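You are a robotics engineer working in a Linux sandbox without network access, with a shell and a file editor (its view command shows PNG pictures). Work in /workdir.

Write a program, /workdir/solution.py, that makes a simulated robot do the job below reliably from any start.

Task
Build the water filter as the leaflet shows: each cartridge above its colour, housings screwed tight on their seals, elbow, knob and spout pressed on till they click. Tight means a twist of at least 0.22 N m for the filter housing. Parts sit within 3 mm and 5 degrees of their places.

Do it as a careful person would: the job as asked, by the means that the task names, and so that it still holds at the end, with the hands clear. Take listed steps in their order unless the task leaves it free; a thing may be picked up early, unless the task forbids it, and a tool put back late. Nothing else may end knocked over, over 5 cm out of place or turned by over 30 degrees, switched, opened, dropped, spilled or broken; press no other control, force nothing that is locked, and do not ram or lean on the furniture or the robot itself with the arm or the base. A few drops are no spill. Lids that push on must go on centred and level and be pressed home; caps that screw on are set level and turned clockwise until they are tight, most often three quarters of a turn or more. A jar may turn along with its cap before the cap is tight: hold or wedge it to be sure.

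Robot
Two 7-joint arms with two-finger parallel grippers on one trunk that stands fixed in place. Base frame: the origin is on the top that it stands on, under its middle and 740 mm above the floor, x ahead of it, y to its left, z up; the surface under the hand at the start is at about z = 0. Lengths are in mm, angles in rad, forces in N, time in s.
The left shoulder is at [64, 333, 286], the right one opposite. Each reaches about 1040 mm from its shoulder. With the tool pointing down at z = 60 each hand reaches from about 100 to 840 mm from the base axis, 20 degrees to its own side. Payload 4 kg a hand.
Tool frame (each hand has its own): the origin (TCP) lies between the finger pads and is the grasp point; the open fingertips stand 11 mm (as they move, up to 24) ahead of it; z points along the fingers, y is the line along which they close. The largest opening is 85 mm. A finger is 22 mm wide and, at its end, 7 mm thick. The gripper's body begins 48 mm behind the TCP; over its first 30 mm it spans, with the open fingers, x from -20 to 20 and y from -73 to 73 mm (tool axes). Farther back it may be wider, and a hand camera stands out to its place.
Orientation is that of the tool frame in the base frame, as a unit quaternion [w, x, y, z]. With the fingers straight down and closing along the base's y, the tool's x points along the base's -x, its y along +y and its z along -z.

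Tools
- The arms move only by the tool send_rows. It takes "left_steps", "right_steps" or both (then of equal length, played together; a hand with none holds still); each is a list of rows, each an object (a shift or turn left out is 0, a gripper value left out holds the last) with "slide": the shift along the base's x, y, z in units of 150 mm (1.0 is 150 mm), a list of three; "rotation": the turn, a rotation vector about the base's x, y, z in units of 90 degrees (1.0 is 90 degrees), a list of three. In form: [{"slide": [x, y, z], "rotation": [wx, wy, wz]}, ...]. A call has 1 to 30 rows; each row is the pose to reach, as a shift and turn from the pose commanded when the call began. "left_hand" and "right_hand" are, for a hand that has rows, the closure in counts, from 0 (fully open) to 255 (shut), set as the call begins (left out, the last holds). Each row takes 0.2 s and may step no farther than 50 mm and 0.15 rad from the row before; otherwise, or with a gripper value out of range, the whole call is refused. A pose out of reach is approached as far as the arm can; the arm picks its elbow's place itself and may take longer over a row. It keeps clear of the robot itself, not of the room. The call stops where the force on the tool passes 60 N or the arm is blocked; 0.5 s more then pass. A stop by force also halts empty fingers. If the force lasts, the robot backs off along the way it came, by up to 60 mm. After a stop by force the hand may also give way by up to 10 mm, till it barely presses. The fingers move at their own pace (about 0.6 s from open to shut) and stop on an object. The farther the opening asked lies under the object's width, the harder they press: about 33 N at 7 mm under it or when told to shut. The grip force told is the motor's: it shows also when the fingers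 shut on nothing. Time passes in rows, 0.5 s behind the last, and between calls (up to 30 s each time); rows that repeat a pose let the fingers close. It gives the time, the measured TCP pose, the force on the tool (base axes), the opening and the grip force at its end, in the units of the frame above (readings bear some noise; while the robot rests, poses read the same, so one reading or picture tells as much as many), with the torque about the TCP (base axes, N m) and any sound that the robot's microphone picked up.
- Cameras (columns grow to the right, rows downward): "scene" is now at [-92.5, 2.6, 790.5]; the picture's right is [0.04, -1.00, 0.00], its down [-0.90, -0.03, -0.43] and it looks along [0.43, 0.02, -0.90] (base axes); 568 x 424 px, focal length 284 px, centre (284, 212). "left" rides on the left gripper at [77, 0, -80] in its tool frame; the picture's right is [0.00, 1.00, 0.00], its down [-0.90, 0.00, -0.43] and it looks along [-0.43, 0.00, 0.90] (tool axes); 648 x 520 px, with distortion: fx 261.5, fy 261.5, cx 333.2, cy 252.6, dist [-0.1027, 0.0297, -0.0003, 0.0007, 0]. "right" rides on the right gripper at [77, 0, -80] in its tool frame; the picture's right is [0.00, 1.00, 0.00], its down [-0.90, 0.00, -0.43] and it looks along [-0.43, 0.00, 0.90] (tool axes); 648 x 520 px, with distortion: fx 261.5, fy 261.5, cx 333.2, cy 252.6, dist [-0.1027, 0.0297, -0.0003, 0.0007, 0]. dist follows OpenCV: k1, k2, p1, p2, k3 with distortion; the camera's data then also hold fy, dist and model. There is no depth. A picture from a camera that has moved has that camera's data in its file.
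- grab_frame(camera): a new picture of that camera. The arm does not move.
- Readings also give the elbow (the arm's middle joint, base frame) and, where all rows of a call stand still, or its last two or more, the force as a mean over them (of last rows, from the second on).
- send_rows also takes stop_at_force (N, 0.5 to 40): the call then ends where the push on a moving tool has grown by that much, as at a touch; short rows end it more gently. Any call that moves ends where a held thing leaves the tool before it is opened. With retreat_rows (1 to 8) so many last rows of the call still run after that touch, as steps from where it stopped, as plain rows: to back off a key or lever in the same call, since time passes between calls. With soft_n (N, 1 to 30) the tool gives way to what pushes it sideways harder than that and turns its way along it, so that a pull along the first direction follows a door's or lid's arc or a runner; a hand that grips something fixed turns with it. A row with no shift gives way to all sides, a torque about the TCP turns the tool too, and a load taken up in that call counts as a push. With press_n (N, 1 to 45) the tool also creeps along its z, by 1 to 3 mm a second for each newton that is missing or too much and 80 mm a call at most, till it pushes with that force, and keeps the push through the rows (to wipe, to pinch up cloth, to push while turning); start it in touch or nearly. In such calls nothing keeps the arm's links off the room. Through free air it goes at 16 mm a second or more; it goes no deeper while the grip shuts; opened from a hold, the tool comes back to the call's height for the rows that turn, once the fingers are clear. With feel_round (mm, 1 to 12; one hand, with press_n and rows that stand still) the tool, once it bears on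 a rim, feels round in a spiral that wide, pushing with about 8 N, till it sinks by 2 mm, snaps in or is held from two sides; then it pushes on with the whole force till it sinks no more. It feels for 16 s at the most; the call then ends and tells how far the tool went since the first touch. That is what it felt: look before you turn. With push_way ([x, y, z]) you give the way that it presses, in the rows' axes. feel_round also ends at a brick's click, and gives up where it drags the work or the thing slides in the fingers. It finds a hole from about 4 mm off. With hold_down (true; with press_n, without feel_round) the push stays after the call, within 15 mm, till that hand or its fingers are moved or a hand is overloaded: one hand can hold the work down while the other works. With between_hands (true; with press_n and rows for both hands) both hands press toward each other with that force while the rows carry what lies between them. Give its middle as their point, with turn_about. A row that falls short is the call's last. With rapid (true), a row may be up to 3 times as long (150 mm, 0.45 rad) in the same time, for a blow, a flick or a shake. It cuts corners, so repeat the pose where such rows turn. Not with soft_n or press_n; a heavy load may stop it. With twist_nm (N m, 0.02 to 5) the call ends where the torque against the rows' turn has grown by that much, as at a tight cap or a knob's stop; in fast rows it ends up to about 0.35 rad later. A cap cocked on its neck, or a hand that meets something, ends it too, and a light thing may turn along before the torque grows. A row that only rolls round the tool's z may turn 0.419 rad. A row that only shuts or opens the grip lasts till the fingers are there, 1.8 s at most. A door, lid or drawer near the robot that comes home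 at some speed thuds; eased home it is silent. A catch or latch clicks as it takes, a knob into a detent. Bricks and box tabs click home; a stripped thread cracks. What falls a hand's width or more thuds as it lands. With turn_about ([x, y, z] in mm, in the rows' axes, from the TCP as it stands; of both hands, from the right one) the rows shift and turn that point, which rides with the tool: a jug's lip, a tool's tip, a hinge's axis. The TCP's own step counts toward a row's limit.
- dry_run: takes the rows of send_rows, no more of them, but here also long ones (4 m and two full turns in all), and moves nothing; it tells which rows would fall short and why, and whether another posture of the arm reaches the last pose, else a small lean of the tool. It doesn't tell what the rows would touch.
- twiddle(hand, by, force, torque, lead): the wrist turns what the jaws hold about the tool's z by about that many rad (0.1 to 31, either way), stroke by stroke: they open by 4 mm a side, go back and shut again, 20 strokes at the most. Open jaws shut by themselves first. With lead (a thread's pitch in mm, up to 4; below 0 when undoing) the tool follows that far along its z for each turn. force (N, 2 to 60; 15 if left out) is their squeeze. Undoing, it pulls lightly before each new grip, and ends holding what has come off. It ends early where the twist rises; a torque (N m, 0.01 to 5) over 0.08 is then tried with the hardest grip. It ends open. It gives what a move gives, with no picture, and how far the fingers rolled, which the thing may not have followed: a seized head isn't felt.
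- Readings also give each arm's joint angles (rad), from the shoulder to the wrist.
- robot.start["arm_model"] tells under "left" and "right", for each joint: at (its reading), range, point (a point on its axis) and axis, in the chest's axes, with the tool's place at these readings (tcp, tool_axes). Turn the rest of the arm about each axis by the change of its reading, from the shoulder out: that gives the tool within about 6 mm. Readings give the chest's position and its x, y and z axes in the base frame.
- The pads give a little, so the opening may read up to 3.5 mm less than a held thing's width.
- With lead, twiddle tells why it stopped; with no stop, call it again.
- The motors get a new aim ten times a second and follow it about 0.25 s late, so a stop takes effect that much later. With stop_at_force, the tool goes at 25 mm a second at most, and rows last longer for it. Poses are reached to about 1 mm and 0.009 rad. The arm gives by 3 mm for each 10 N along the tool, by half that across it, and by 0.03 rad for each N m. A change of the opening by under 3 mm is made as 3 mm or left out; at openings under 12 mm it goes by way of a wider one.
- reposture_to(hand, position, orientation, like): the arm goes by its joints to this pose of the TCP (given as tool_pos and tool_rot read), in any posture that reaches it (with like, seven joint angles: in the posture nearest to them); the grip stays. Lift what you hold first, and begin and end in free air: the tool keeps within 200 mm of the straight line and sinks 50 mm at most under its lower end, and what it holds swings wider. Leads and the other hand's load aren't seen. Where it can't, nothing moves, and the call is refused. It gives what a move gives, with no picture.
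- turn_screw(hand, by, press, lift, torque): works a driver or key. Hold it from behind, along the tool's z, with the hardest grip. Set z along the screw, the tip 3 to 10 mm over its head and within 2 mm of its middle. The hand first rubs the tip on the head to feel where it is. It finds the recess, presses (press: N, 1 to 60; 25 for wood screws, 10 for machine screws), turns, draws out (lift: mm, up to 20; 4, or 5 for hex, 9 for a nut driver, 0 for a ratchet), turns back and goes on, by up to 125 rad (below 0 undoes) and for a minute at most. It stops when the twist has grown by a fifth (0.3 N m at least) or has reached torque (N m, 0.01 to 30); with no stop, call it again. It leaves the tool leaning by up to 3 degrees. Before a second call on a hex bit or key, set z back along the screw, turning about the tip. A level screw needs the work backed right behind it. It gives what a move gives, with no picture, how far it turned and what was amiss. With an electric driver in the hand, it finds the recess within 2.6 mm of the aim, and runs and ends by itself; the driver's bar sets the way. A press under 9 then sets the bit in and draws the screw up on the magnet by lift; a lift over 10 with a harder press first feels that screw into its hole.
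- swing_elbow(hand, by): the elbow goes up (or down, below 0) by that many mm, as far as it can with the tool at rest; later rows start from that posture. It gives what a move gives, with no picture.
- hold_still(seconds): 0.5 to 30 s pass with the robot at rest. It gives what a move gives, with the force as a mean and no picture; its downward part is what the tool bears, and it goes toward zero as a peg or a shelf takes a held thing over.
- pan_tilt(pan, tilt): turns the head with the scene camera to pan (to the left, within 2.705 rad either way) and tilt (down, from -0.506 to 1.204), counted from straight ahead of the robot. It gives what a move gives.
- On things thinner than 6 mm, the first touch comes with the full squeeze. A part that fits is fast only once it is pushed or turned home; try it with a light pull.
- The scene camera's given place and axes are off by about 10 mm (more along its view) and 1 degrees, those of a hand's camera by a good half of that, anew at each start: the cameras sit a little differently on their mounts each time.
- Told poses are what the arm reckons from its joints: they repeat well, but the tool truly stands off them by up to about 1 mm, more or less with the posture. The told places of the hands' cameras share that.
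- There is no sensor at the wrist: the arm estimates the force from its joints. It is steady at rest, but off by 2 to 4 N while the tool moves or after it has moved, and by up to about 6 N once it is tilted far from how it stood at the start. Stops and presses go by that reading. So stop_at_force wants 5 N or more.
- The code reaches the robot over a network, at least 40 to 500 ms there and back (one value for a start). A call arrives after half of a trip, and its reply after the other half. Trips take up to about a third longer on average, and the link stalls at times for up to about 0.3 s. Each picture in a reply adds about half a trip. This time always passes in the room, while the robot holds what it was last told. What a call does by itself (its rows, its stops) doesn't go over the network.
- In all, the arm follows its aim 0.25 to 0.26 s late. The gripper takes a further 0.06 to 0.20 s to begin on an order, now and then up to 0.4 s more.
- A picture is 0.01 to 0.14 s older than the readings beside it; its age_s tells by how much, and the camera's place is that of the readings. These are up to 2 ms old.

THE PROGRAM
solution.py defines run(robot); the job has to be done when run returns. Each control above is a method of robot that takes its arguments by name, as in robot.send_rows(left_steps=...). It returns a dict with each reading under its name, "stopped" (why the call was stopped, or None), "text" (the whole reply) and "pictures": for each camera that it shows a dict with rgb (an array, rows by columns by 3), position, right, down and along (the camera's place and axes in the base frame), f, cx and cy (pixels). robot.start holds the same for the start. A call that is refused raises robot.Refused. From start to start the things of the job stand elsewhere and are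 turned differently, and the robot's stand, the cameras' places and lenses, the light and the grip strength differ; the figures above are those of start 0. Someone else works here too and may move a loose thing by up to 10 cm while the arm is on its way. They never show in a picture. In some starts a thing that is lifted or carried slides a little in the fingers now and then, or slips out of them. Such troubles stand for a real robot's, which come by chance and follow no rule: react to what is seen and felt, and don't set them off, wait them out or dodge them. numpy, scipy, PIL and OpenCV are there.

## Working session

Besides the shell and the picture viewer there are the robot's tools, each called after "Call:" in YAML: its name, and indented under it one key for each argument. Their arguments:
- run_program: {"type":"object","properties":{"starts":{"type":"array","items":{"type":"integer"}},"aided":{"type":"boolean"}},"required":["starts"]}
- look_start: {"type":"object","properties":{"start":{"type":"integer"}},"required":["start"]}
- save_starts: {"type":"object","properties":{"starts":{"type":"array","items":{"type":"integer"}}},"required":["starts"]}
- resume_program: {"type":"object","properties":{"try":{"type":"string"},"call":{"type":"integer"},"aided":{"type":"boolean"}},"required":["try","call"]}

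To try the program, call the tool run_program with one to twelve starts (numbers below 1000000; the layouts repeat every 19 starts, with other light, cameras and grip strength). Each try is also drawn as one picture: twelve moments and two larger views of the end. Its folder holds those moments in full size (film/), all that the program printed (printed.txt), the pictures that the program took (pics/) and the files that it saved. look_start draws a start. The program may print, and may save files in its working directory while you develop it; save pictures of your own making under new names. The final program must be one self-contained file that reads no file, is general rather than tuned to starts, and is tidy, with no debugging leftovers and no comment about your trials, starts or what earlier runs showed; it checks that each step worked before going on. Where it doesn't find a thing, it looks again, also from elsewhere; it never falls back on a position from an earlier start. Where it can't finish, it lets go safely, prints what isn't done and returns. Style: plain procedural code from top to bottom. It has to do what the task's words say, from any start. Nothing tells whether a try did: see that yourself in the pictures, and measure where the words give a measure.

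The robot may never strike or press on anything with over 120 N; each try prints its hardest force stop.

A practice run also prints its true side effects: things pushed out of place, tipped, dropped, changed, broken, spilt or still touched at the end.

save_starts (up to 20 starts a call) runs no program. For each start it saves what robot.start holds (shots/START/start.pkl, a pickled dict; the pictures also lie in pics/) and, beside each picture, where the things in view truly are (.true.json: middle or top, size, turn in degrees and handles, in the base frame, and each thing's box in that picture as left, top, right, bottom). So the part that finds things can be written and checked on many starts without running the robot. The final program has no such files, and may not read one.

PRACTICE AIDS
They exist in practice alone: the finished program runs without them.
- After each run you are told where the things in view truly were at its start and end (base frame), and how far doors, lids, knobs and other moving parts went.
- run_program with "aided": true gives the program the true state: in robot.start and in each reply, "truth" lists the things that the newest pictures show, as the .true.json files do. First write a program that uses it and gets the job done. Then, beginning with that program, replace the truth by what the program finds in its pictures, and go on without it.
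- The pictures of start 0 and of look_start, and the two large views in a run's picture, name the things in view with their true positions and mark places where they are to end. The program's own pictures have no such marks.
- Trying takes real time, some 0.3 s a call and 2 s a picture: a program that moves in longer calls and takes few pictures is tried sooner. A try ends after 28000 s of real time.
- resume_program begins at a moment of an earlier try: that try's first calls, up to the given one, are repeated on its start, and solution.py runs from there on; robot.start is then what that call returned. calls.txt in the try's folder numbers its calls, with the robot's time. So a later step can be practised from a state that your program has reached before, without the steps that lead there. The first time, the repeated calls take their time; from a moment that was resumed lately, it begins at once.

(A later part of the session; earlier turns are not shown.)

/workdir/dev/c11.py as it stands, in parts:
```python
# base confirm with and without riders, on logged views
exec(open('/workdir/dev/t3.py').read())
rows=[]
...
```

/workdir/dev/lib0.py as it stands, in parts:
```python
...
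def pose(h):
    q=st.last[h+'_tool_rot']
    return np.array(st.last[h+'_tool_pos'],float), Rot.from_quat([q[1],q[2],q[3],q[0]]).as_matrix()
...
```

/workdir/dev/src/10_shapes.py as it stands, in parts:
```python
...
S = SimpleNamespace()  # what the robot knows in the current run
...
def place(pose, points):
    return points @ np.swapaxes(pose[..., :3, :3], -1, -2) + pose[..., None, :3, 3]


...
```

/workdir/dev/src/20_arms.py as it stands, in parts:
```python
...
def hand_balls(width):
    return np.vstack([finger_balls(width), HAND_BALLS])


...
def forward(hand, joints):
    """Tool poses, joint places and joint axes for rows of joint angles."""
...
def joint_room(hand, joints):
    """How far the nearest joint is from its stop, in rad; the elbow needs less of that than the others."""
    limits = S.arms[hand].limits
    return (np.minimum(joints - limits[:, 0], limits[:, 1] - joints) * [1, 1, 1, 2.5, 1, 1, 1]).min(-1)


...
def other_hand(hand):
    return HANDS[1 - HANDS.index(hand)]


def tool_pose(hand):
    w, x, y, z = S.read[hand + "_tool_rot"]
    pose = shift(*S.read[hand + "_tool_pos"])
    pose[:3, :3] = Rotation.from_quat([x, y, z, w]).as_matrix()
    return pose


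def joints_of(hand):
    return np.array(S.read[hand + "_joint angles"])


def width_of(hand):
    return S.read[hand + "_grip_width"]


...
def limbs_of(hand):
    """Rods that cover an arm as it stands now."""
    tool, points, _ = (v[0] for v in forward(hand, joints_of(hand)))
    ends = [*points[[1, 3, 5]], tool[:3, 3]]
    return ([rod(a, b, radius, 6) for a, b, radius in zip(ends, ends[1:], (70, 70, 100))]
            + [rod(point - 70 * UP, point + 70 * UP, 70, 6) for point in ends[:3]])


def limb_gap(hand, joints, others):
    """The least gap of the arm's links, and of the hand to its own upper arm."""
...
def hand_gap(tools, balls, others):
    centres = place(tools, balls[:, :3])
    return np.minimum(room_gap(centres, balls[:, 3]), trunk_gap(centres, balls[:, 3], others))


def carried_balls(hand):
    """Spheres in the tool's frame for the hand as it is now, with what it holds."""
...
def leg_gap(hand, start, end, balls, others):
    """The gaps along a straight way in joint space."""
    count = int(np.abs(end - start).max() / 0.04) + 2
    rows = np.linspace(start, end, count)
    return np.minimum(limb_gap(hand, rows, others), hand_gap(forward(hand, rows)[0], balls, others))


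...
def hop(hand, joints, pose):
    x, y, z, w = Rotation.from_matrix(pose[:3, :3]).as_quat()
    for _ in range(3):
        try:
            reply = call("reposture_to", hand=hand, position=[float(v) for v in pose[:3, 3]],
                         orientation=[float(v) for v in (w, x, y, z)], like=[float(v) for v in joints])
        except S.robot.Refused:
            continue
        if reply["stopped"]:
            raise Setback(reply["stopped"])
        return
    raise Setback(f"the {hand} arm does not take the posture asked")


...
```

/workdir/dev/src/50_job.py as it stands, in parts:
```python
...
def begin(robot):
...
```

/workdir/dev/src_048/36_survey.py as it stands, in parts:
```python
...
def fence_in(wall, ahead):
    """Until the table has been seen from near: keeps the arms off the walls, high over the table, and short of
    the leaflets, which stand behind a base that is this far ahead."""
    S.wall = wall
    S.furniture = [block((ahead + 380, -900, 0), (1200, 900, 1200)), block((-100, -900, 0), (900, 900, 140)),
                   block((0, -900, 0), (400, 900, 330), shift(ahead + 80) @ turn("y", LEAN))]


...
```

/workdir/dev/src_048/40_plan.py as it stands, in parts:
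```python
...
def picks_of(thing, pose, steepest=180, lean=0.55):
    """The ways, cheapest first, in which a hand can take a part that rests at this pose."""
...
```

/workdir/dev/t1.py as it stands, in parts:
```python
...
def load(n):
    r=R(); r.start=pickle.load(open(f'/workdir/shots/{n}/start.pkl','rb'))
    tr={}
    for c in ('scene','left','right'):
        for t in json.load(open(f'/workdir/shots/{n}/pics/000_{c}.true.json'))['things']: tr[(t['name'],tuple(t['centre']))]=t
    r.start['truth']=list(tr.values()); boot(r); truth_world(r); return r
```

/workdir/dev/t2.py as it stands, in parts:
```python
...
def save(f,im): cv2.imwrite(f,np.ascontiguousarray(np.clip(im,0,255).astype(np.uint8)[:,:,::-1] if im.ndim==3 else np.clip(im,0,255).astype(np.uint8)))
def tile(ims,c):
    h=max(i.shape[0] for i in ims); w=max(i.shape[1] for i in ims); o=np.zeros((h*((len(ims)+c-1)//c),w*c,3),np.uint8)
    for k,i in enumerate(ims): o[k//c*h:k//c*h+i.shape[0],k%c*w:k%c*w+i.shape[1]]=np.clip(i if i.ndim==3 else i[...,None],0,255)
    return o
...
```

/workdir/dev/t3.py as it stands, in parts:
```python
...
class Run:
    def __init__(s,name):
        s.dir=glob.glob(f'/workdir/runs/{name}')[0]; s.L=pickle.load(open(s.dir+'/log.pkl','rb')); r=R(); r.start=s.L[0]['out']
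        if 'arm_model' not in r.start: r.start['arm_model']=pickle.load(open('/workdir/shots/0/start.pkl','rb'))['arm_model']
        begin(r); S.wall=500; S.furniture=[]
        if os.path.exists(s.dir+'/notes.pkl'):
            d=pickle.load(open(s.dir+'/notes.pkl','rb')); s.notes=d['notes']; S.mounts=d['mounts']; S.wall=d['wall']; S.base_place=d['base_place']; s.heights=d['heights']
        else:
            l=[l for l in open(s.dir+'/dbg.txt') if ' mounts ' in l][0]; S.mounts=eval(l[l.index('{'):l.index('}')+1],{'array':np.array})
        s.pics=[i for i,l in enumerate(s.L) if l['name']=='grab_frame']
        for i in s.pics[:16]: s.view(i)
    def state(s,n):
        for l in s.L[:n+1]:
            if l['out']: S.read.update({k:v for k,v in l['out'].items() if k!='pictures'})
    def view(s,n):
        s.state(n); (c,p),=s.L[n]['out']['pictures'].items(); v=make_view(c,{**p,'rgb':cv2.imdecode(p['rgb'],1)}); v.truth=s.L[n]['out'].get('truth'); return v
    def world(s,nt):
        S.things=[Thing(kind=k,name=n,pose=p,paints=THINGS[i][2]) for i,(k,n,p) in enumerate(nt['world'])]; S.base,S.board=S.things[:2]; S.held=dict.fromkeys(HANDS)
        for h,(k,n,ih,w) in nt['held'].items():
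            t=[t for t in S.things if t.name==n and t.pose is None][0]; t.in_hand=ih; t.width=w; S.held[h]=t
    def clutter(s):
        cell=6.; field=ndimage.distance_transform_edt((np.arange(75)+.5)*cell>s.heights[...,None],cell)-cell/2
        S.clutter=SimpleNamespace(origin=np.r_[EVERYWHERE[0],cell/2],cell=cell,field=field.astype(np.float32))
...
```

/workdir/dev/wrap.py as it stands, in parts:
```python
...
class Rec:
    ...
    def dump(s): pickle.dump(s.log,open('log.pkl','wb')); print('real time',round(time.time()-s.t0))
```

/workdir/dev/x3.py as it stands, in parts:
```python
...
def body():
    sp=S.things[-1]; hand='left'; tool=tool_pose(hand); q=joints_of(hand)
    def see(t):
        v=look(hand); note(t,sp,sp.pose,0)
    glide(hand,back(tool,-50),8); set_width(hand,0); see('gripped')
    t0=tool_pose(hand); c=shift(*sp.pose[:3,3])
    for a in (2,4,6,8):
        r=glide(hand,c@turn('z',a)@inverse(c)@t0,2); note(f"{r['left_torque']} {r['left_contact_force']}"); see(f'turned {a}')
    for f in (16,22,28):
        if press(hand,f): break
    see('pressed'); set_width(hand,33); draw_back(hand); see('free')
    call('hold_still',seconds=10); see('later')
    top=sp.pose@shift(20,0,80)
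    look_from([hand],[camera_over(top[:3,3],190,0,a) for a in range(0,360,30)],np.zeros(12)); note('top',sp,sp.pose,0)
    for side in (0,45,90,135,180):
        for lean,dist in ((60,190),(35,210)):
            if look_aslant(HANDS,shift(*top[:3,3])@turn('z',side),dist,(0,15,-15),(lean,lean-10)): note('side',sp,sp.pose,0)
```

View /tmp/a.png

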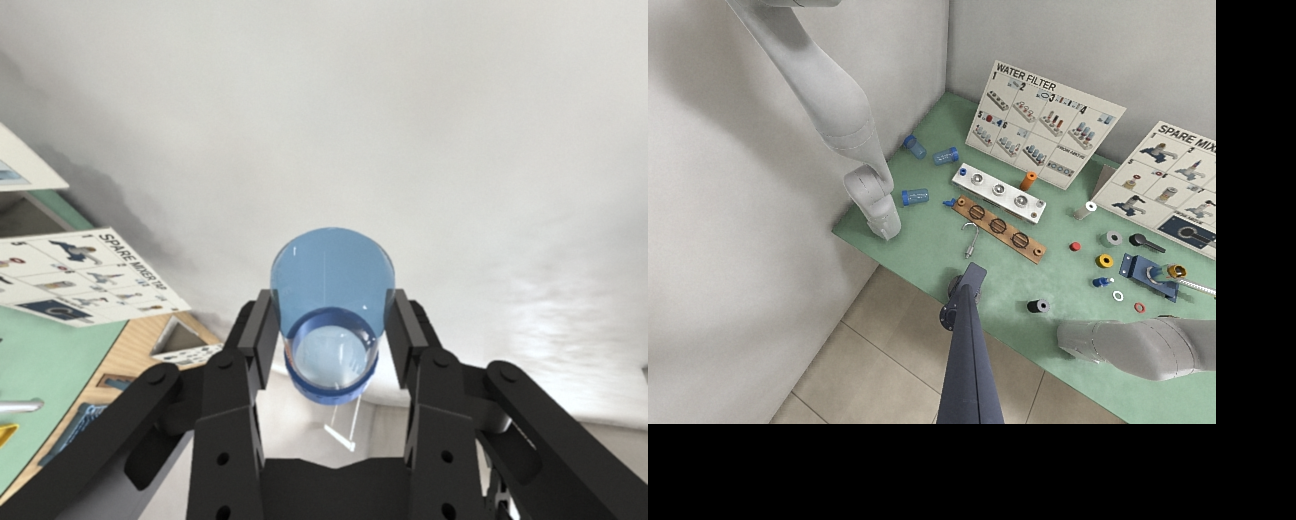

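```bash
cd /workdir/dev; cat > c13.py <<'E'
exec(open('/workdir/dev/t3.py').read())
def sig(hand,q):
    t,p,a=forward(hand,q); j=np.concatenate([np.cross(a,t[:,None,:3,3]-p)/400,a],2)
    return np.sqrt(np.maximum(np.linalg.eigvalsh(np.swapaxes(j,1,2)@j)[:,0],0))
rows=[];ref=[]
for d in sorted(glob.glob('/workdir/runs/050_start*')+glob.glob('/workdir/runs/048_start*')):
    L=pickle.load(open(d+'/log.pkl','rb')); r=R(); r.start=L[0]['out']; begin(r); S.wall=900; S.furniture=[]; last=None
    for n,l in enumerate(L):
        if l['name']=='reposture_to':
            h=l['args']['hand']; a=joints_of(h); b=np.array(l['args']['like']); Q=np.linspace(a,b,12); s=sig(h,Q)
            if l['out']:
                o=l['out']; e=np.array(o[h+'_joint angles'])
                rows.append([s.min(),sig(h,e)[0],np.linalg.norm(o[h+'_contact_force']),np.abs(e-b).max(),bool(o['stopped']),o['clock']-S.read['clock']])
                if o['stopped']: print('STOP',d[-11:],n,s.min().round(3),np.round(a,2),o['stopped'][:70])
            elif last!=tuple(b):
                last=tuple(b); oth=limbs_of(other_hand(h)); t=forward(h,Q)[0]
                print('REF',d[-11:],n,h,'sig',s.min().round(3),'room',joint_room(h,Q).min().round(2),'limb',limb_gap(h,Q,oth).min().round(),'hand',hand_gap(t,carried_balls(h),oth).min().round(),a.round(2),b.round(2),t[-1,:3,3].round(),l['err'][:22])
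        if l['out']: S.read.update({k:v for k,v in l['out'].items() if k!='pictures'})
A=np.array(rows); print(len(A))
for lo,hi in zip((0,.01,.02,.04,.06,.1,.15,.2),(.01,.02,.04,.06,.1,.15,.2,9)):
    m=(A[:,1]>=lo)&(A[:,1]<hi); k=(A[:,0]>=lo)&(A[:,0]<hi)
    if m.any(): print(lo,hi,m.sum(),'F',np.percentile(A[m,2],[50,90,100]).round(1),'| passing',k.sum(),'miss',np.percentile(A[k,3],[50,90,100]).round(2))
E
python c13.py
```

```text
REF /048_start1 456 right sig 0.212 room 0.7 limb 40.0 hand -12.0 [ 2.1  -0.68 -0.51  2.22 -1.95 -1.01  0.11] [ 2.15 -0.57 -0.47  2.25 -1.82 -0.76 -0.01] [-116.  -37.  556.] it found no way there;
REF /048_start1 1333 right sig 0.377 room 0.48 limb 40.0 hand 20.0 [ 1.1  -0.48  0.15  2.13  0.11  1.47 -0.99] [ 1.12 -0.65  0.29  2.21  0.17  1.56 -0.89] [ 147. -311.  310.] it found no way there;
REF 048_start12 164 left sig 0.388 room 0.22 limb 30.0 hand 29.0 [ 1.56 -0.7   0.33  1.98  0.22  1.82  1.89] [ 1.58 -0.74  0.38  2.21  0.25  1.63  1.86] [152. 308. 310.] it found no way there;
REF 048_start12 167 left sig 0.395 room 0.22 limb 40.0 hand 39.0 [ 1.56 -0.7   0.33  1.98  0.22  1.82  1.89] [ 1.5  -0.6   0.52  1.97  0.18  1.81  1.62] [159. 309. 371.] it found no way there;
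STOP 050_start12 245 0.27 [ 1.14  0.54 -0.53  1.28  0.26  1.38  1.37] stopped (right hand): the held thing left the tool; the commanded pose
STOP 050_start12 782 0.144 [ 1.13  0.67  0.22  1.51  0.63  0.42 -1.12] stopped (right hand): the held thing left the tool; the commanded pose
STOP 050_start16 480 0.38 [ 0.04  0.39 -0.02  2.23  0.36  1.06  0.36] stopped (left hand): the held thing left the tool; the commanded pose 
REF 050_start58 497 right sig 0.266 room 0.23 limb -6.0 hand -12.0 [ 2.82  1.49  1.91  1.94 -0.22  0.14 -2.05] [ 2.81  1.57  2.09  2.   -0.53 -0.03 -2.08] [ 65. 207. 563.] it found no way there;
REF 050_start58 504 right sig 0.371 room 0.33 limb 11.0 hand 8.0 [ 2.73  1.53  1.85  1.92  0.02  0.52 -1.66] [ 2.68  1.56  1.83  1.91  0.11  0.73 -1.43] [217.  86. 410.] it found no way there;
REF 050_start58 529 right sig 0.385 room 0.15 limb 40.0 hand 40.0 [ 2.86 -0.91 -1.79  1.43  0.72  1.82 -0.51] [ 2.86 -1.11 -2.04  1.48  0.71  1.89 -0.39] [ 148. -647.  429.] it found no way there;
REF 050_start61 144 right sig 0.388 room 0.41 limb 27.0 hand 31.0 [ 1.4  -0.62  0.32  1.98  0.3   1.58  2.  ] [ 1.54 -0.74  0.37  2.21  0.25  1.63  1.9 ] [ 152. -312.  310.] it found no way there;
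STOP 050_start61 2006 0.43 [ 1.32  0.72  0.42  2.   -0.03  1.04 -2.12] stopped (right hand): the held thing left the tool; the commanded pose
REF 050_start61 2042 right sig 0.387 room 0.4 limb 32.0 hand 16.0 [-1.7  -0.65  0.34  2.17  0.23  1.64  1.59] [-2.06 -0.74  0.35  2.21  0.24  1.63  1.82] [ -26. -308.  310.] it found no way there;
STOP 050_start61 2137 0.494 [-0.61 -1.05  0.44  1.8  -0.31  1.82 -0.95] stopped (left hand): the arm was blocked (upper arm on something outsi
STOP 050_start64 584 0.007 [-0.57  0.06 -1.05  2.06 -1.46  0.06 -0.35] stopped (left hand): the force on the tool passed its limit at 75 N (t
14740
0 0.01 12 F [3.3 4.2 5.4] | passing 82 miss [0.05 0.15 0.29]
0.01 0.02 51 F [2.9 5.1 7.4] | passing 96 miss [0.04 0.1  0.19]
0.02 0.04 127 F [2.6 5.  7.2] | passing 180 miss [0.04 0.11 0.29]
0.04 0.06 163 F [ 2.8  5.  30.7] | passing 220 miss [0.04 0.13 2.01]
0.06 0.1 432 F [2.7 4.7 9.7] | passing 500 miss [0.03 0.1  1.24]
0.1 0.15 782 F [2.6 4.8 9.7] | passing 903 miss [0.03 0.1  3.07]
0.15 0.2 1177 F [2.5 4.6 9.5] | passing 1305 miss [0.03 0.08 2.47]
0.2 9 11996 F [2.  3.6 9.4] | passing 11454 miss [0.02 0.06 2.59]
```

```bash
cd /workdir/dev; cat > c14.py <<'E'
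exec(open('/workdir/dev/t3.py').read())
for d in sorted(glob.glob('/workdir/runs/050_start*')+glob.glob('/workdir/runs/048_start*')):
    L=pickle.load(open(d+'/log.pkl','rb')); r=R(); r.start=L[0]['out']; begin(r); S.wall=900; S.furniture=[]; nxt=0
    for n,l in enumerate(L):
        if l['name']=='reposture_to' and l['out']:
            h=l['args']['hand']; a=joints_of(h); b=np.array(l['args']['like']); o=l['out']; e=np.array(o[h+'_joint angles'])
            if np.abs(e-b).max()>.33 or o['clock']-S.read['clock']>34: print(d[-11:],n,h,'from',a.round(2),'like',b.round(2),'got',e.round(2),'dt',round(o['clock']-S.read['clock'],1))
        if l['out']: S.read.update({k:v for k,v in l['out'].items() if k!='pictures'})
print(S.arms['left'].limits.T)
E
python c14.py | cut -c1-230
```

```text
/048_start1 454 right from [ 1.35 -0.81 -0.26  2.11  0.33  0.72 -2.01] like [ 1.44 -1.06 -0.37  2.21  0.53  0.69 -2.25] got [ 2.11 -0.78 -0.53  2.2  -2.05 -1.3   0.22] dt 8.3
/048_start1 751 right from [-0.06  0.03 -0.26  2.21  0.22  1.36  0.33] like [ 0.45 -0.01  0.    2.26  0.3   1.34  0.47] got [ 0.06  0.   -0.38  2.25  0.3   1.34  0.47] dt 2.1
/048_start1 1535 left from [ 0.75  0.01  0.73  1.52  0.02  1.16 -0.57] like [ 0.28  0.01  0.27  1.69  0.01  1.14 -0.37] got [ 0.72  0.    0.72  1.7   0.01  1.14 -0.37] dt 2.0
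/048_start1 1536 left from [ 0.72  0.    0.72  1.7   0.01  1.14 -0.37] like [ 0.14  0.01  0.14  1.87  0.    1.11 -0.18] got [ 0.7  -0.01  0.7   1.88  0.01  1.11 -0.18] dt 2.3
/048_start1 1537 left from [ 0.7  -0.01  0.7   1.88  0.01  1.11 -0.18] like [-0.01  0.    0.    2.06 -0.    1.08  0.01] got [ 0.68 -0.02  0.69  2.07  0.01  1.08 -0.  ] dt 2.6
/048_start2 65 left from [ 1.99  0.01  2.34  0.76 -1.18  1.31 -1.55] like [ 1.65 -0.    1.95  0.84 -1.12  1.32 -1.29] got [ 1.98 -0.01  2.3   0.84 -1.13  1.32 -1.28] dt 2.5
050_start12 492 right from [ 1.18 -0.03  0.23  2.28  1.9  -0.35  1.74] like [ 0.77 -0.01 -0.04  2.26  2.09 -0.57  1.82] got [ 1.1  -0.02  0.3   2.27  2.11 -0.57  1.8 ] dt 2.0
050_start12 493 right from [ 1.1  -0.02  0.3   2.27  2.11 -0.57  1.8 ] like [ 0.64 -0.   -0.02  2.25  2.3  -0.79  1.89] got [ 1.02 -0.02  0.36  2.26  2.31 -0.78  1.89] dt 2.1
050_start12 494 right from [ 1.02 -0.02  0.36  2.26  2.31 -0.78  1.89] like [ 0.51  0.01  0.    2.25  2.5  -1.    1.96] got [ 0.92 -0.01  0.42  2.26  2.51 -1.    1.97] dt 2.2
050_start12 717 left from [-0.55  0.01 -1.    0.9   1.32  0.89  2.15] like [-0.29 -0.01 -0.53  1.06  1.34  0.67  2.05] got [-0.66 -0.01 -0.89  1.05  1.34  0.66  2.05] dt 2.1
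050_start16 514 right from [ 0.38  0.03 -0.54  1.02  0.82  1.29  1.83] like [ 0.79  0.02 -0.21  1.23  0.6   1.29  1.84] got [ 0.42  0.03 -0.59  1.23  0.62  1.29  1.83] dt 1.7
050_start16 517 right from [ 0.83  0.02 -0.37  1.63  0.21  1.3   1.84] like [1.29 0.   0.   1.85 0.   1.29 1.85] got [ 0.86  0.01 -0.44  1.84  0.01  1.28  1.84] dt 1.8
050_start16 1249 left from [-0.74  0.05  0.55  2.3   2.52 -1.12  1.59] like [-1.06 -0.02  0.19  2.32  2.52 -1.08  1.8 ] got [-0.72 -0.03  0.52  2.32  2.54 -1.07  1.78] dt 1.6
050_start16 1281 right from [ 0.74  0.03 -0.23  1.35  0.38  1.29  1.91] like [1.14 0.01 0.01 1.6  0.18 1.29 1.88] got [ 0.81  0.03 -0.33  1.58  0.2   1.3   1.87] dt 1.7
050_start16 1282 right from [ 0.81  0.03 -0.33  1.58  0.2   1.3   1.87] like [1.29 0.01 0.   1.84 0.   1.29 1.85] got [ 0.87  0.02 -0.43  1.84  0.01  1.28  1.84] dt 1.8
050_start16 1436 right from [ 0.75  0.   -0.26  1.45  0.27  1.28  2.08] like [ 1.18 -0.02  0.02  1.67  0.13  1.29  1.95] got [ 0.81 -0.01 -0.35  1.66  0.13  1.29  1.96] dt 1.7
050_start16 1437 right from [ 0.81 -0.01 -0.35  1.66  0.13  1.29  1.96] like [ 1.32 -0.03  0.    1.88  0.    1.29  1.83] got [ 0.87 -0.01 -0.43  1.86 -0.01  1.29  1.84] dt 1.9
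050_start58 442 right from [ 1.4  -0.72  0.15  1.17  0.71  0.6  -2.12] like [ 1.38 -0.97  0.11  1.09  0.86  0.49 -2.16] got [ 0.98 -0.88  0.56  1.1  -0.71  0.46 -1.14] dt 4.9
050_start58 443 right from [ 0.98 -0.88  0.56  1.1  -0.71  0.46 -1.14] like [ 1.38 -1.22  0.06  1.    1.04  0.4  -2.22] got [-1.08  0.61  1.43  1.03  2.87  1.39 -1.76] dt 11.0
050_start58 444 right from [-1.08  0.61  1.43  1.03  2.87  1.39 -1.76] like [ 1.38 -1.47  0.01  0.91  1.22  0.31 -2.27] got [-1.34  0.87  1.13  0.93  2.87  1.19 -1.68] dt 1.7
050_start58 445 right from [-1.34  0.87  1.13  0.93  2.87  1.19 -1.68] like [ 1.38 -1.72 -0.03  0.82  1.4   0.23 -2.33] got [ 1.68 -1.47 -1.22  0.8   2.29  0.74 -2.06] dt 14.2
050_start58 446 right from [ 1.68 -1.47 -1.22  0.8   2.29  0.74 -2.06] like [ 1.82 -1.32 -1.17  1.    2.15  0.76 -1.96] got [ 1.85 -1.16 -1.51  1.    2.37  0.92 -1.8 ] dt 1.6
050_start58 476 right from [ 2.55  1.21  1.51  1.67  0.45  1.08 -1.72] like [ 2.53  1.35  1.72  1.62  0.58  1.16 -1.67] got [ 2.5   1.04  1.31  1.62  0.95  1.43 -1.98] dt 2.2
050_start58 477 right from [ 2.5   1.04  1.31  1.62  0.95  1.43 -1.98] like [ 2.52  1.48  1.93  1.57  0.71  1.23 -1.62] got [ 2.55  1.13  1.46  1.57  1.12  1.6  -1.92] dt 1.4
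050_start58 481 right from [ 2.66  1.2   1.59  1.49  1.71  0.99 -2.14] like [ 2.67  1.46  1.97  1.47  1.65  0.47 -2.22] got [ 2.71  1.16  1.53  1.48  1.92  0.87 -2.11] dt 1.4
050_start58 482 right from [ 2.71  1.16  1.53  1.48  1.92  0.87 -2.11] like [ 2.7   1.55  2.09  1.45  1.79  0.19 -2.29] got [ 2.77  1.11  1.44  1.45  1.99  0.77 -1.92] dt 1.3
050_start58 483 right from [ 2.77  1.11  1.44  1.45  1.99  0.77 -1.92] like [ 2.73  1.63  2.22  1.42  1.92 -0.1  -2.36] got [ 2.83  1.08  1.36  1.43  1.87  0.68 -1.61] dt 1.8
050_start58 484 right from [ 2.83  1.08  1.36  1.43  1.87  0.68 -1.61] like [ 2.76  1.71  2.35  1.4   2.05 -0.38 -2.44] got [ 2.89  1.07  1.28  1.4   1.59  0.71 -1.2 ] dt 2.0
050_start58 485 right from [ 2.89  1.07  1.28  1.4   1.59  0.71 -1.2 ] like [ 2.79  1.79  2.47  1.37  2.19 -0.66 -2.51] got [ 2.65  0.83  0.47  1.37  1.81  1.35 -0.88] dt 2.8
050_start58 486 right from [ 2.65  0.83  0.47  1.37  1.81  1.35 -0.88] like [ 2.82  1.88  2.6   1.35  2.32 -0.95 -2.59] got [ 2.73  0.88  0.45  1.34  1.64  1.57 -0.78] dt 1.5
050_start58 487 right from [ 2.73  0.88  0.45  1.34  1.64  1.57 -0.78] like [ 2.85  1.96  2.73  1.33  2.45 -1.23 -2.66] got [ 2.82  0.94  0.45  1.32  1.5   1.84 -0.82] dt 1.7
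050_start58 502 right from [ 2.82  1.49  1.91  1.94 -0.22  0.14 -2.05] like [ 2.77  1.52  1.88  1.93 -0.11  0.34 -1.85] got [ 2.77  1.52  1.89  1.93 -0.13  0.34 -1.83] dt 36.6
050_start58 509 right from [ 2.73  1.53  1.85  1.92  0.02  0.52 -1.66] like [ 2.66  1.45  1.71  1.81 -0.14  0.69 -1.67] got [ 2.66  1.44  1.7   1.82 -0.12  0.68 -1.69] dt 45.2
050_start61 1947 left from [ 0.64 -0.02 -2.03  0.62 -2.88 -1.37 -2.26] like [ 0.18  0.01 -2.47  0.46 -2.89 -1.32 -2.38] got [ 0.64 -0.   -1.98  0.44 -2.93 -1.33 -2.37] dt 2.3
050_start61 2136 left from [ 0.02 -0.91  0.21  1.74 -0.12  1.64 -1.74] like [-0.05 -1.18  0.09  1.79 -0.05  1.68 -1.64] got [-0.61 -1.05  0.44  1.8  -0.31  1.82 -0.95] dt 3.3
050_start61 2137 left from [-0.61 -1.05  0.44  1.8  -0.31  1.82 -0.95] like [-0.18 -1.44 -0.02  1.85 -0.02  1.73 -1.48] got [ 0.28 -1.05 -0.48  1.82  0.15  1.9  -2.24] dt 4.6
050_start63 830 left from [ 0.68  0.02 -0.34  2.2   0.59  0.82  1.27] like [1.11 0.   0.   2.25 0.7  0.77 1.55] got [ 0.72  0.02 -0.39  2.24  0.7   0.77  1.56] dt 2.1
050_start64 69 left from [ 1.99  0.    2.36  0.69 -1.1   1.36 -1.54] like [ 1.62  0.    1.96  0.75 -1.09  1.39 -1.28] got [ 1.97  0.    2.33  0.76 -1.09  1.39 -1.27] dt 2.3
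050_start65 745 left from [-0.15  0.01 -0.46  1.57  0.35  1.16  0.97] like [ 0.17 -0.   -0.09  1.82  0.17  1.12  0.9 ] got [-0.17  0.   -0.43  1.82  0.17  1.12  0.91] dt 2.0
050_start65 746 left from [-0.17  0.   -0.43  1.82  0.17  1.12  0.91] like [ 0.22 -0.01  0.    2.07 -0.    1.08  0.83] got [-0.19  0.   -0.4   2.06  0.    1.08  0.84] dt 2.2
050_start65 750 left from [-0.02  0.01 -0.55  2.13  0.27  1.02  1.02] like [ 0.53  0.   -0.16  2.17  0.4   0.99  1.1 ] got [ 0.06  0.02 -0.63  2.16  0.41  1.    1.09] dt 2.4
050_start65 751 left from [ 0.06  0.02 -0.63  2.16  0.41  1.    1.09] like [ 0.77  0.   -0.08  2.21  0.53  0.96  1.19] got [ 0.15  0.02 -0.7   2.19  0.55  0.97  1.19] dt 3.0
050_start65 752 left from [ 0.15  0.02 -0.7   2.19  0.55  0.97  1.19] like [1.01 0.   0.   2.25 0.66 0.93 1.28] got [ 0.62  0.02 -0.39  2.24  0.67  0.94  1.28] dt 3.1
050_start75 141 left from [-0.87 -0.52 -0.84  1.33  1.27  0.18  1.76] like [-1.03 -0.51 -0.95  1.35  1.42 -0.01  1.63] got [-0.73 -0.31 -1.06  1.35  1.77  0.31  1.59] dt 2.1
[[-3.05 -2.2  -3.05  0.03 -3.05 -2.04 -3.05]
 [ 3.05  2.2   3.05  2.53  3.05  2.04  3.05]]
```

```bash
cd /workdir/dev; cat > c15.py <<'E'
exec(open('/workdir/dev/t3.py').read())
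rows=[]
for d in sorted(glob.glob('/workdir/runs/050_start*')+glob.glob('/workdir/runs/04[678]_start*')):
    L=pickle.load(open(d+'/log.pkl','rb')); r=R(); r.start=L[0]['out']; begin(r); S.wall=900; S.furniture=[]; last=None
    for n,l in enumerate(L):
        if l['name']=='reposture_to':
            h=l['args']['hand']; a=joints_of(h); b=np.array(l['args']['like']); o=l['out']
            if o or last!=tuple(b):
                e=np.array(o[h+'_joint angles']) if o else a; t,p,_=forward(h,np.array([a,b,e]))
                rows.append(dict(run=d[-11:],n=n,h=h,a=a,b=b,e=e,ok=bool(o),t=t,p=p,oq=joints_of(other_hand(h)),w=width_of(h)))
            last=tuple(b)
        if l['out']: S.read.update({k:v for k,v in l['out'].items() if k!='pictures'})
pickle.dump(rows,open('/tmp/hops.pkl','wb'))
E
python c15.py; cat > c16.py <<'E'
exec(open('/workdir/dev/t3.py').read())
H=pickle.load(open('/tmp/hops.pkl','rb')); print(len(H))
im=np.full((900,1800,3),255,np.uint8)
prev=None
for r in H:
    el=r['p'][1,3]; dev=np.linalg.norm(r['p'][2,3]-el); r['dev']=dev
    r['first']=dev>40 and r['ok'] and not(prev and prev['run']==r['run'] and prev['dev']>40 and prev['n']==r['n']-1); prev=r
    if r['first']: print(r['run'],r['n'],r['h'],'want',el.round(),'got',r['p'][2,3].round(),'wrist',r['p'][1,5].round(),'q2',r['b'][1].round(2),r['e'][1].round(2))
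for bad in (0,1):
  for r in H:
    el=r['p'][1,3]; x0=450 if r['h']=='left' else 1350; y=el[1]-(333 if r['h']=='left' else -333)
    if bad==(r['dev']>40 and r['ok']): cv2.circle(im,(int(x0-y),int(450-(el[0]-64))),4 if bad else 1,(255,0,0) if bad else (0,0,0),-1)
save('/tmp/a.png',cv2.resize(im,None,fx=.7,fy=.7,interpolation=cv2.INTER_AREA))
E
python c16.py
```

```text
20728
046_start13 753 right want [  66. -318.  707.] got [  99. -353.  704.] wrist [ 300. -120.  636.] q2 -0.0 -0.12
046_start13 834 left want [218.  61. 568.] got [ 55. 113. 646.] wrist [275. 317. 741.] q2 -0.83 -0.53
046_start14 351 left want [-222.  221.  578.] got [-89. 105. 609.] wrist [  1. 381. 732.] q2 -0.81 -0.7
046_start18 1056 right want [ -46. -428.  681.] got [  -7. -400.  696.] wrist [-186. -159.  600.] q2 -0.33 -0.22
/048_start1 454 right want [  16. -695.  491.] got [ 219. -581.  584.] wrist [ -43. -407.  603.] q2 -1.06 -0.78
050_start58 442 right want [   0. -673.  523.] got [-115. -600.  558.] wrist [  30. -642.  834.] q2 -0.97 -0.88
050_start58 476 right want [-270.  -83.  374.] got [-228. -102.  492.] wrist [-72. 158. 409.] q2 1.35 1.04
050_start58 480 right want [-297. -119.  360.] got [-285. -137.  431.] wrist [-159.  151.  440.] q2 1.38 1.2
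050_start58 539 right want [ 128. -677.  514.] got [ 164. -651.  537.] wrist [ -47. -609.  765.] q2 -0.99 -0.92
050_start61 1477 left want [-215.  202.  578.] got [-190.  226.  608.] wrist [-447.  404.  642.] q2 -0.82 -0.71
050_start61 2136 left want [-328.  315.  447.] got [-243.  127.  496.] wrist [-150.  345.  704.] q2 -1.18 -1.05
050_start64 584 left want [126. 362. 700.] got [ 32. 320. 706.] wrist [322. 176. 538.] q2 0.19 -0.05
050_start75 141 left want [-56. 153. 649.] got [-46. 247. 685.] wrist [221. 122. 795.] q2 -0.51 -0.31
050_start75 432 left want [354. 240. 573.] got [330. 283. 606.] wrist [ 57. 167. 498.] q2 0.83 0.72
```

View /tmp/a.png

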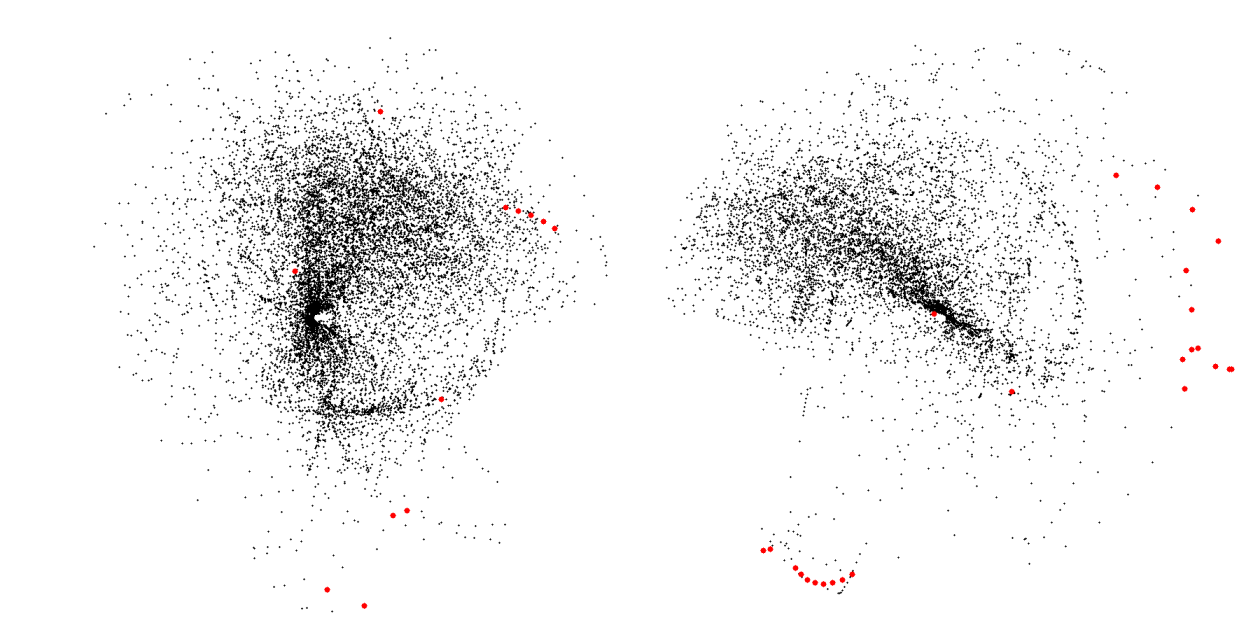

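```bash
cd /workdir/dev; cat > /tmp/v1.py <<'E'
exec(open('/workdir/dev/t3.py').read())
R_=Run('050_start75'); nt=[n for n in R_.notes if n['n']<=410][-1]; R_.world(nt); R_.state(410); R_.clutter(); fence_in(S.wall,S.base_place[0]); S.furniture=S.furniture[:1]
for n in (378,388,393,401,410,421,464,467): R_.state(n); print(n,joints_of('left').round(2),tool_pose('left')[:3,3],tool_pose('left')[:3,2].round(2),S.read['left_elbow'],joints_of('right').round(2))
R_.state(410)
h=[t for t in S.things if t.kind=='housing' and t.pose[1,3]<-100][0]
for p in picks_of(h,h.pose)[:12]: print(p.hand,p.grip.family,round(p.cost,1),p.joints.round(2),forward(p.hand,p.joints)[1][0,3].round())
q=joints_of('left'); oth=limbs_of('right'); print(leg_gap('left',q,q,carried_balls('left'),oth),limb_gap('left',q[None],oth),S.wall)
ims=[R_.view(n).rgb for n in (R_.pics[0],410)]
save('/tmp/a.png',tile(ims+[cv2.resize(np.clip(R_.heights*2,0,255)[::-1,::-1],None,fx=2,fy=2)],3))
E
python /tmp/v1.py
```

```text
378 [ 1.    0.55 -0.02  1.62  0.01  0.97  1.05] [314.3 -74.7 159.2] [ 0. -0. -1.] [183.1, 149.8, 645.8] [-0.06  0.03 -1.07  0.61 -2.01 -1.29 -0.98]
388 [ 0.37  0.7  -0.03  1.79 -0.18  0.84  2.55] [417.2 128.3  58.8] [-0.22 -0.07 -0.97] [313.1, 237.0, 609.1] [-0.06  0.03 -1.07  0.61 -2.01 -1.29 -0.98]
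393 [ 0.39  0.64 -0.02  1.79 -0.19  0.89  2.52] [412.7 125.4  85.1] [-0.21 -0.08 -0.97] [294.0, 239.9, 623.9] [-0.06  0.03 -1.07  0.61 -2.01 -1.29 -0.98]
401 [ 1.17  0.72 -0.03  1.39 -0.22  1.13  2.04] [ 190.4 -179.3  139.3] [-0.23 -0.   -0.97] [173.1, 75.9, 602.1] [-0.06  0.03 -1.07  0.61 -2.01 -1.29 -0.98]
410 [ 1.16  0.8  -0.03  1.43 -0.23  1.    2.09] [ 201.5 -179.3   82.4] [-0.23 -0.   -0.97] [186.9, 54.1, 577.0] [-0.06  0.03 -1.07  0.61 -2.01 -1.29 -0.98]
421 [ 1.11  0.67 -0.02  1.18 -0.2   1.4   2.05] [ 235.6 -178.7  228.3] [-0.23 -0.   -0.97] [182.0, 97.8, 615.1] [-0.06  0.03 -1.07  0.61 -2.01 -1.29 -0.98]
464 [ 2.41  1.39  1.07  1.54 -0.16  0.85 -1.73] [ 165.7 -178.1   31. ] [ 0.83  0.01 -0.55] [-243.8, 48.0, 355.0] [-0.06  0.03 -1.07  0.61 -2.01 -1.29 -0.98]
467 [ 2.43  1.3   1.11  1.56 -0.12  0.88 -1.68] [ 166.3 -178.1   81. ] [ 0.83  0.01 -0.55] [-242.1, 56.9, 392.0] [-0.06  0.03 -1.07  0.61 -2.01 -1.29 -0.98]
left (1, 75, 180, 0) 2.3 [1.55 0.74 0.   1.6  0.4  0.84 1.32] [ 71.  46. 597.]
left (2, 90, 180, 0) 2.5 [ 1.34  0.74 -0.    1.53  0.04  0.86  1.77] [129.  55. 597.]
left (1, 60, 180, 0) 2.5 [ 1.45  0.88 -0.46  1.58  1.01  1.16  0.73] [104.  11. 556.]
left (1, 35, 0, 0) 2.5 [ 2.49  1.37  1.11  1.5  -0.17  0.95 -1.72] [-263.   72.  365.]
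left (1, 45, 0, 0) 2.6 [ 2.45  1.28  1.17  1.57 -0.36  0.91 -1.48] [-247.   66.  402.]
left (2, 105, 180, 0) 2.7 [ 1.17  0.81  0.    1.42 -0.25  1.02  2.11] [183.  52. 577.]
left (1, 60, 0, 0) 2.8 [ 1.45  0.88 -0.46  1.58 -2.13 -1.16  0.73] [104.  11. 556.]
left (1, 75, 0, 0) 3.0 [ 1.55  0.74 -0.    1.6   0.4   0.84 -1.82] [ 71.  46. 597.]
left (2, 90, 0, 0) 3.2 [ 1.34  0.74 -0.    1.53  0.04  0.86 -1.37] [129.  55. 597.]
left (2, 120, 180, 0) 3.3 [ 1.03  0.94  0.    1.26 -0.44  1.24  2.32] [238.  42. 535.]
left (2, 105, 0, 0) 3.5 [ 1.43  0.84  0.47  1.44 -0.61  1.13 -0.76] [109.  19. 565.]
right (2, 120, 180, 0) 3.7 [-0.34  1.11 -1.34  2.18 -2.39 -1.11 -1.49] [ 410. -464.  478.]
[20.45 20.45] [40.] 454.0
```

View /tmp/a.png

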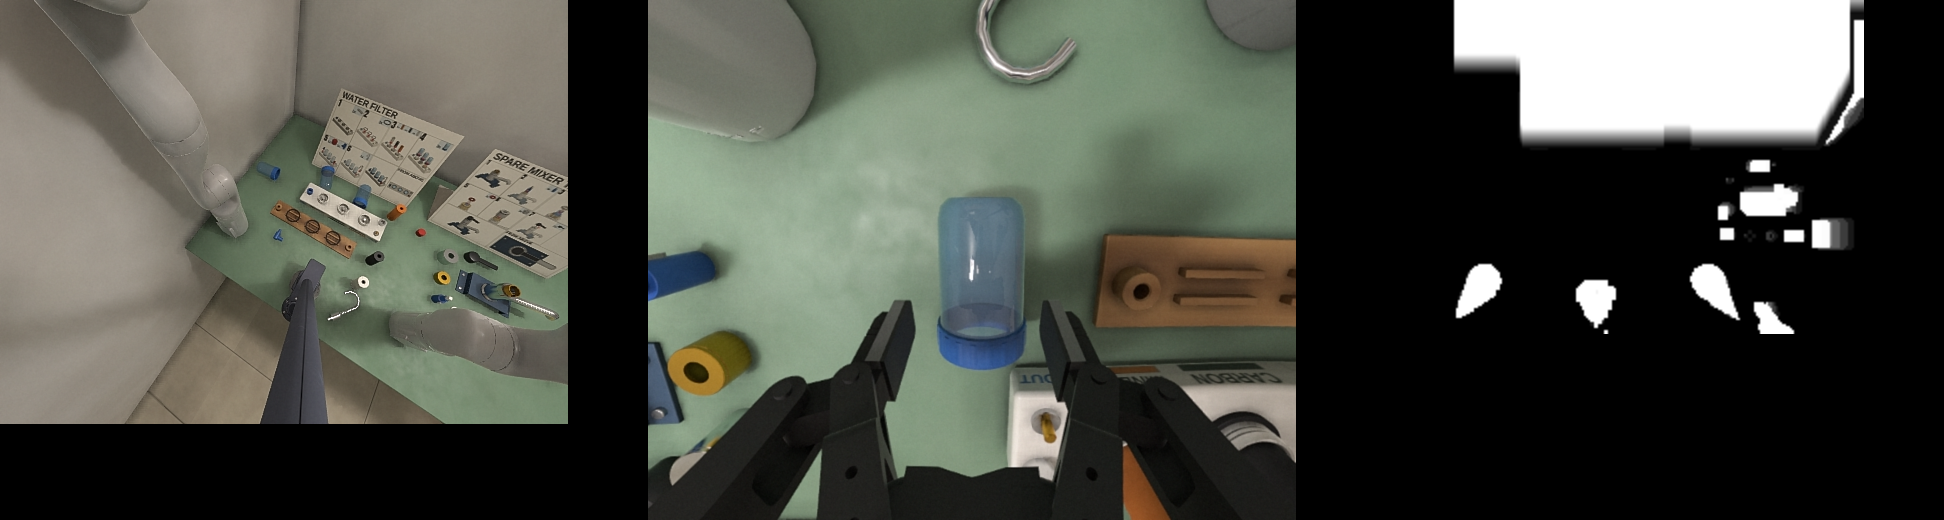

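```bash
cd /workdir/dev; cat > c16.py <<'E'
exec(open('/workdir/dev/t3.py').read())
H=pickle.load(open('/tmp/hops.pkl','rb')); R_=Run('050_start75')
def seg(a,b,p): t=np.clip((p-a)@(b-a)/((b-a)@(b-a)),0,1); return np.linalg.norm(a+t*(b-a)-p)
out=[]
for r in H:
    t=r['t'][1]; p=r['p'][1]; sh=p[1]
    pts=place(t,np.array([[0,0,z] for z in np.arange(-260,21,20.)]))
    d=min(min(seg(sh,p[3],x),seg(np.r_[sh[:2],0],sh,x)) for x in pts)
    B=place(t,hand_balls(r['w'])[:,:3]); g=(np.linalg.norm(B-sh,axis=1)-hand_balls(r['w'])[:,3]).min()
    out.append((d,g,r['ok']))
    if not r['ok']: print(r['run'],r['n'],r['h'],round(d),round(g),t[:3,3].round(),'elbow',p[3].round(),'wrist',p[5].round(),r['w'])
A=np.array(out); ok=A[A[:,2]>0]
print(np.sort(ok[:,0])[:60:2].round()); print(np.sort(ok[:,1])[:60:2].round()); print([(ok[:,0]<k).mean().round(4) for k in (100,110,120,130,140)])
E
python c16.py
```

```text
/046_start9 679 right 348 432 [ 241. -321.  857.] elbow [-262. -453.  527.] wrist [ -28. -414.  733.] 50.5
/048_start1 456 right 267 289 [-116.  -37.  556.] elbow [ 190. -520.  638.] wrist [ -64. -341.  589.] 63.6
/048_start1 1333 right 85 72 [ 147. -311.  310.] elbow [ -45. -560.  622.] wrist [ 147. -312.  620.] 60.8
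048_start12 164 left 90 80 [152. 308. 310.] elbow [ 68. 611. 599.] wrist [152. 308. 620.] 85.1
048_start12 167 left 107 103 [159. 309. 371.] elbow [ 49. 564. 635.] wrist [206. 295. 677.] 85.1
050_start58 497 right 333 391 [ 65. 207. 563.] elbow [-334. -181.  281.] wrist [-129.   15.  417.] 50.7
050_start58 504 right 323 362 [217.  86. 410.] elbow [-310. -129.  283.] wrist [-87.  82. 351.] 50.7
050_start58 529 right 286 335 [ 148. -647.  429.] elbow [ 428. -423.  468.] wrist [ 439. -713.  349.] 50.7
050_start61 144 right 89 80 [ 152. -312.  310.] elbow [  58. -611.  599.] wrist [ 152. -312.  619.] 85.2
050_start61 2042 right 84 72 [ -26. -308.  310.] elbow [187. -78. 598.] wrist [ -27. -308.  619.] 0.0
[ 72.  82.  83.  89.  91.  93.  94.  95.  96.  97.  97.  98.  99. 100. 101. 102. 102. 103. 103. 104. 104. 104. 105. 106. 106. 107. 107. 107. 108. 108.]
[74. 77. 79. 79. 79. 80. 81. 81. 82. 82. 83. 83. 83. 83. 84. 84. 84. 84. 84. 84. 85. 86. 86. 86. 87. 87. 87. 87. 87. 88.]
[np.float64(0.0012), np.float64(0.0034), np.float64(0.0062), np.float64(0.0116), np.float64(0.0166)]
```

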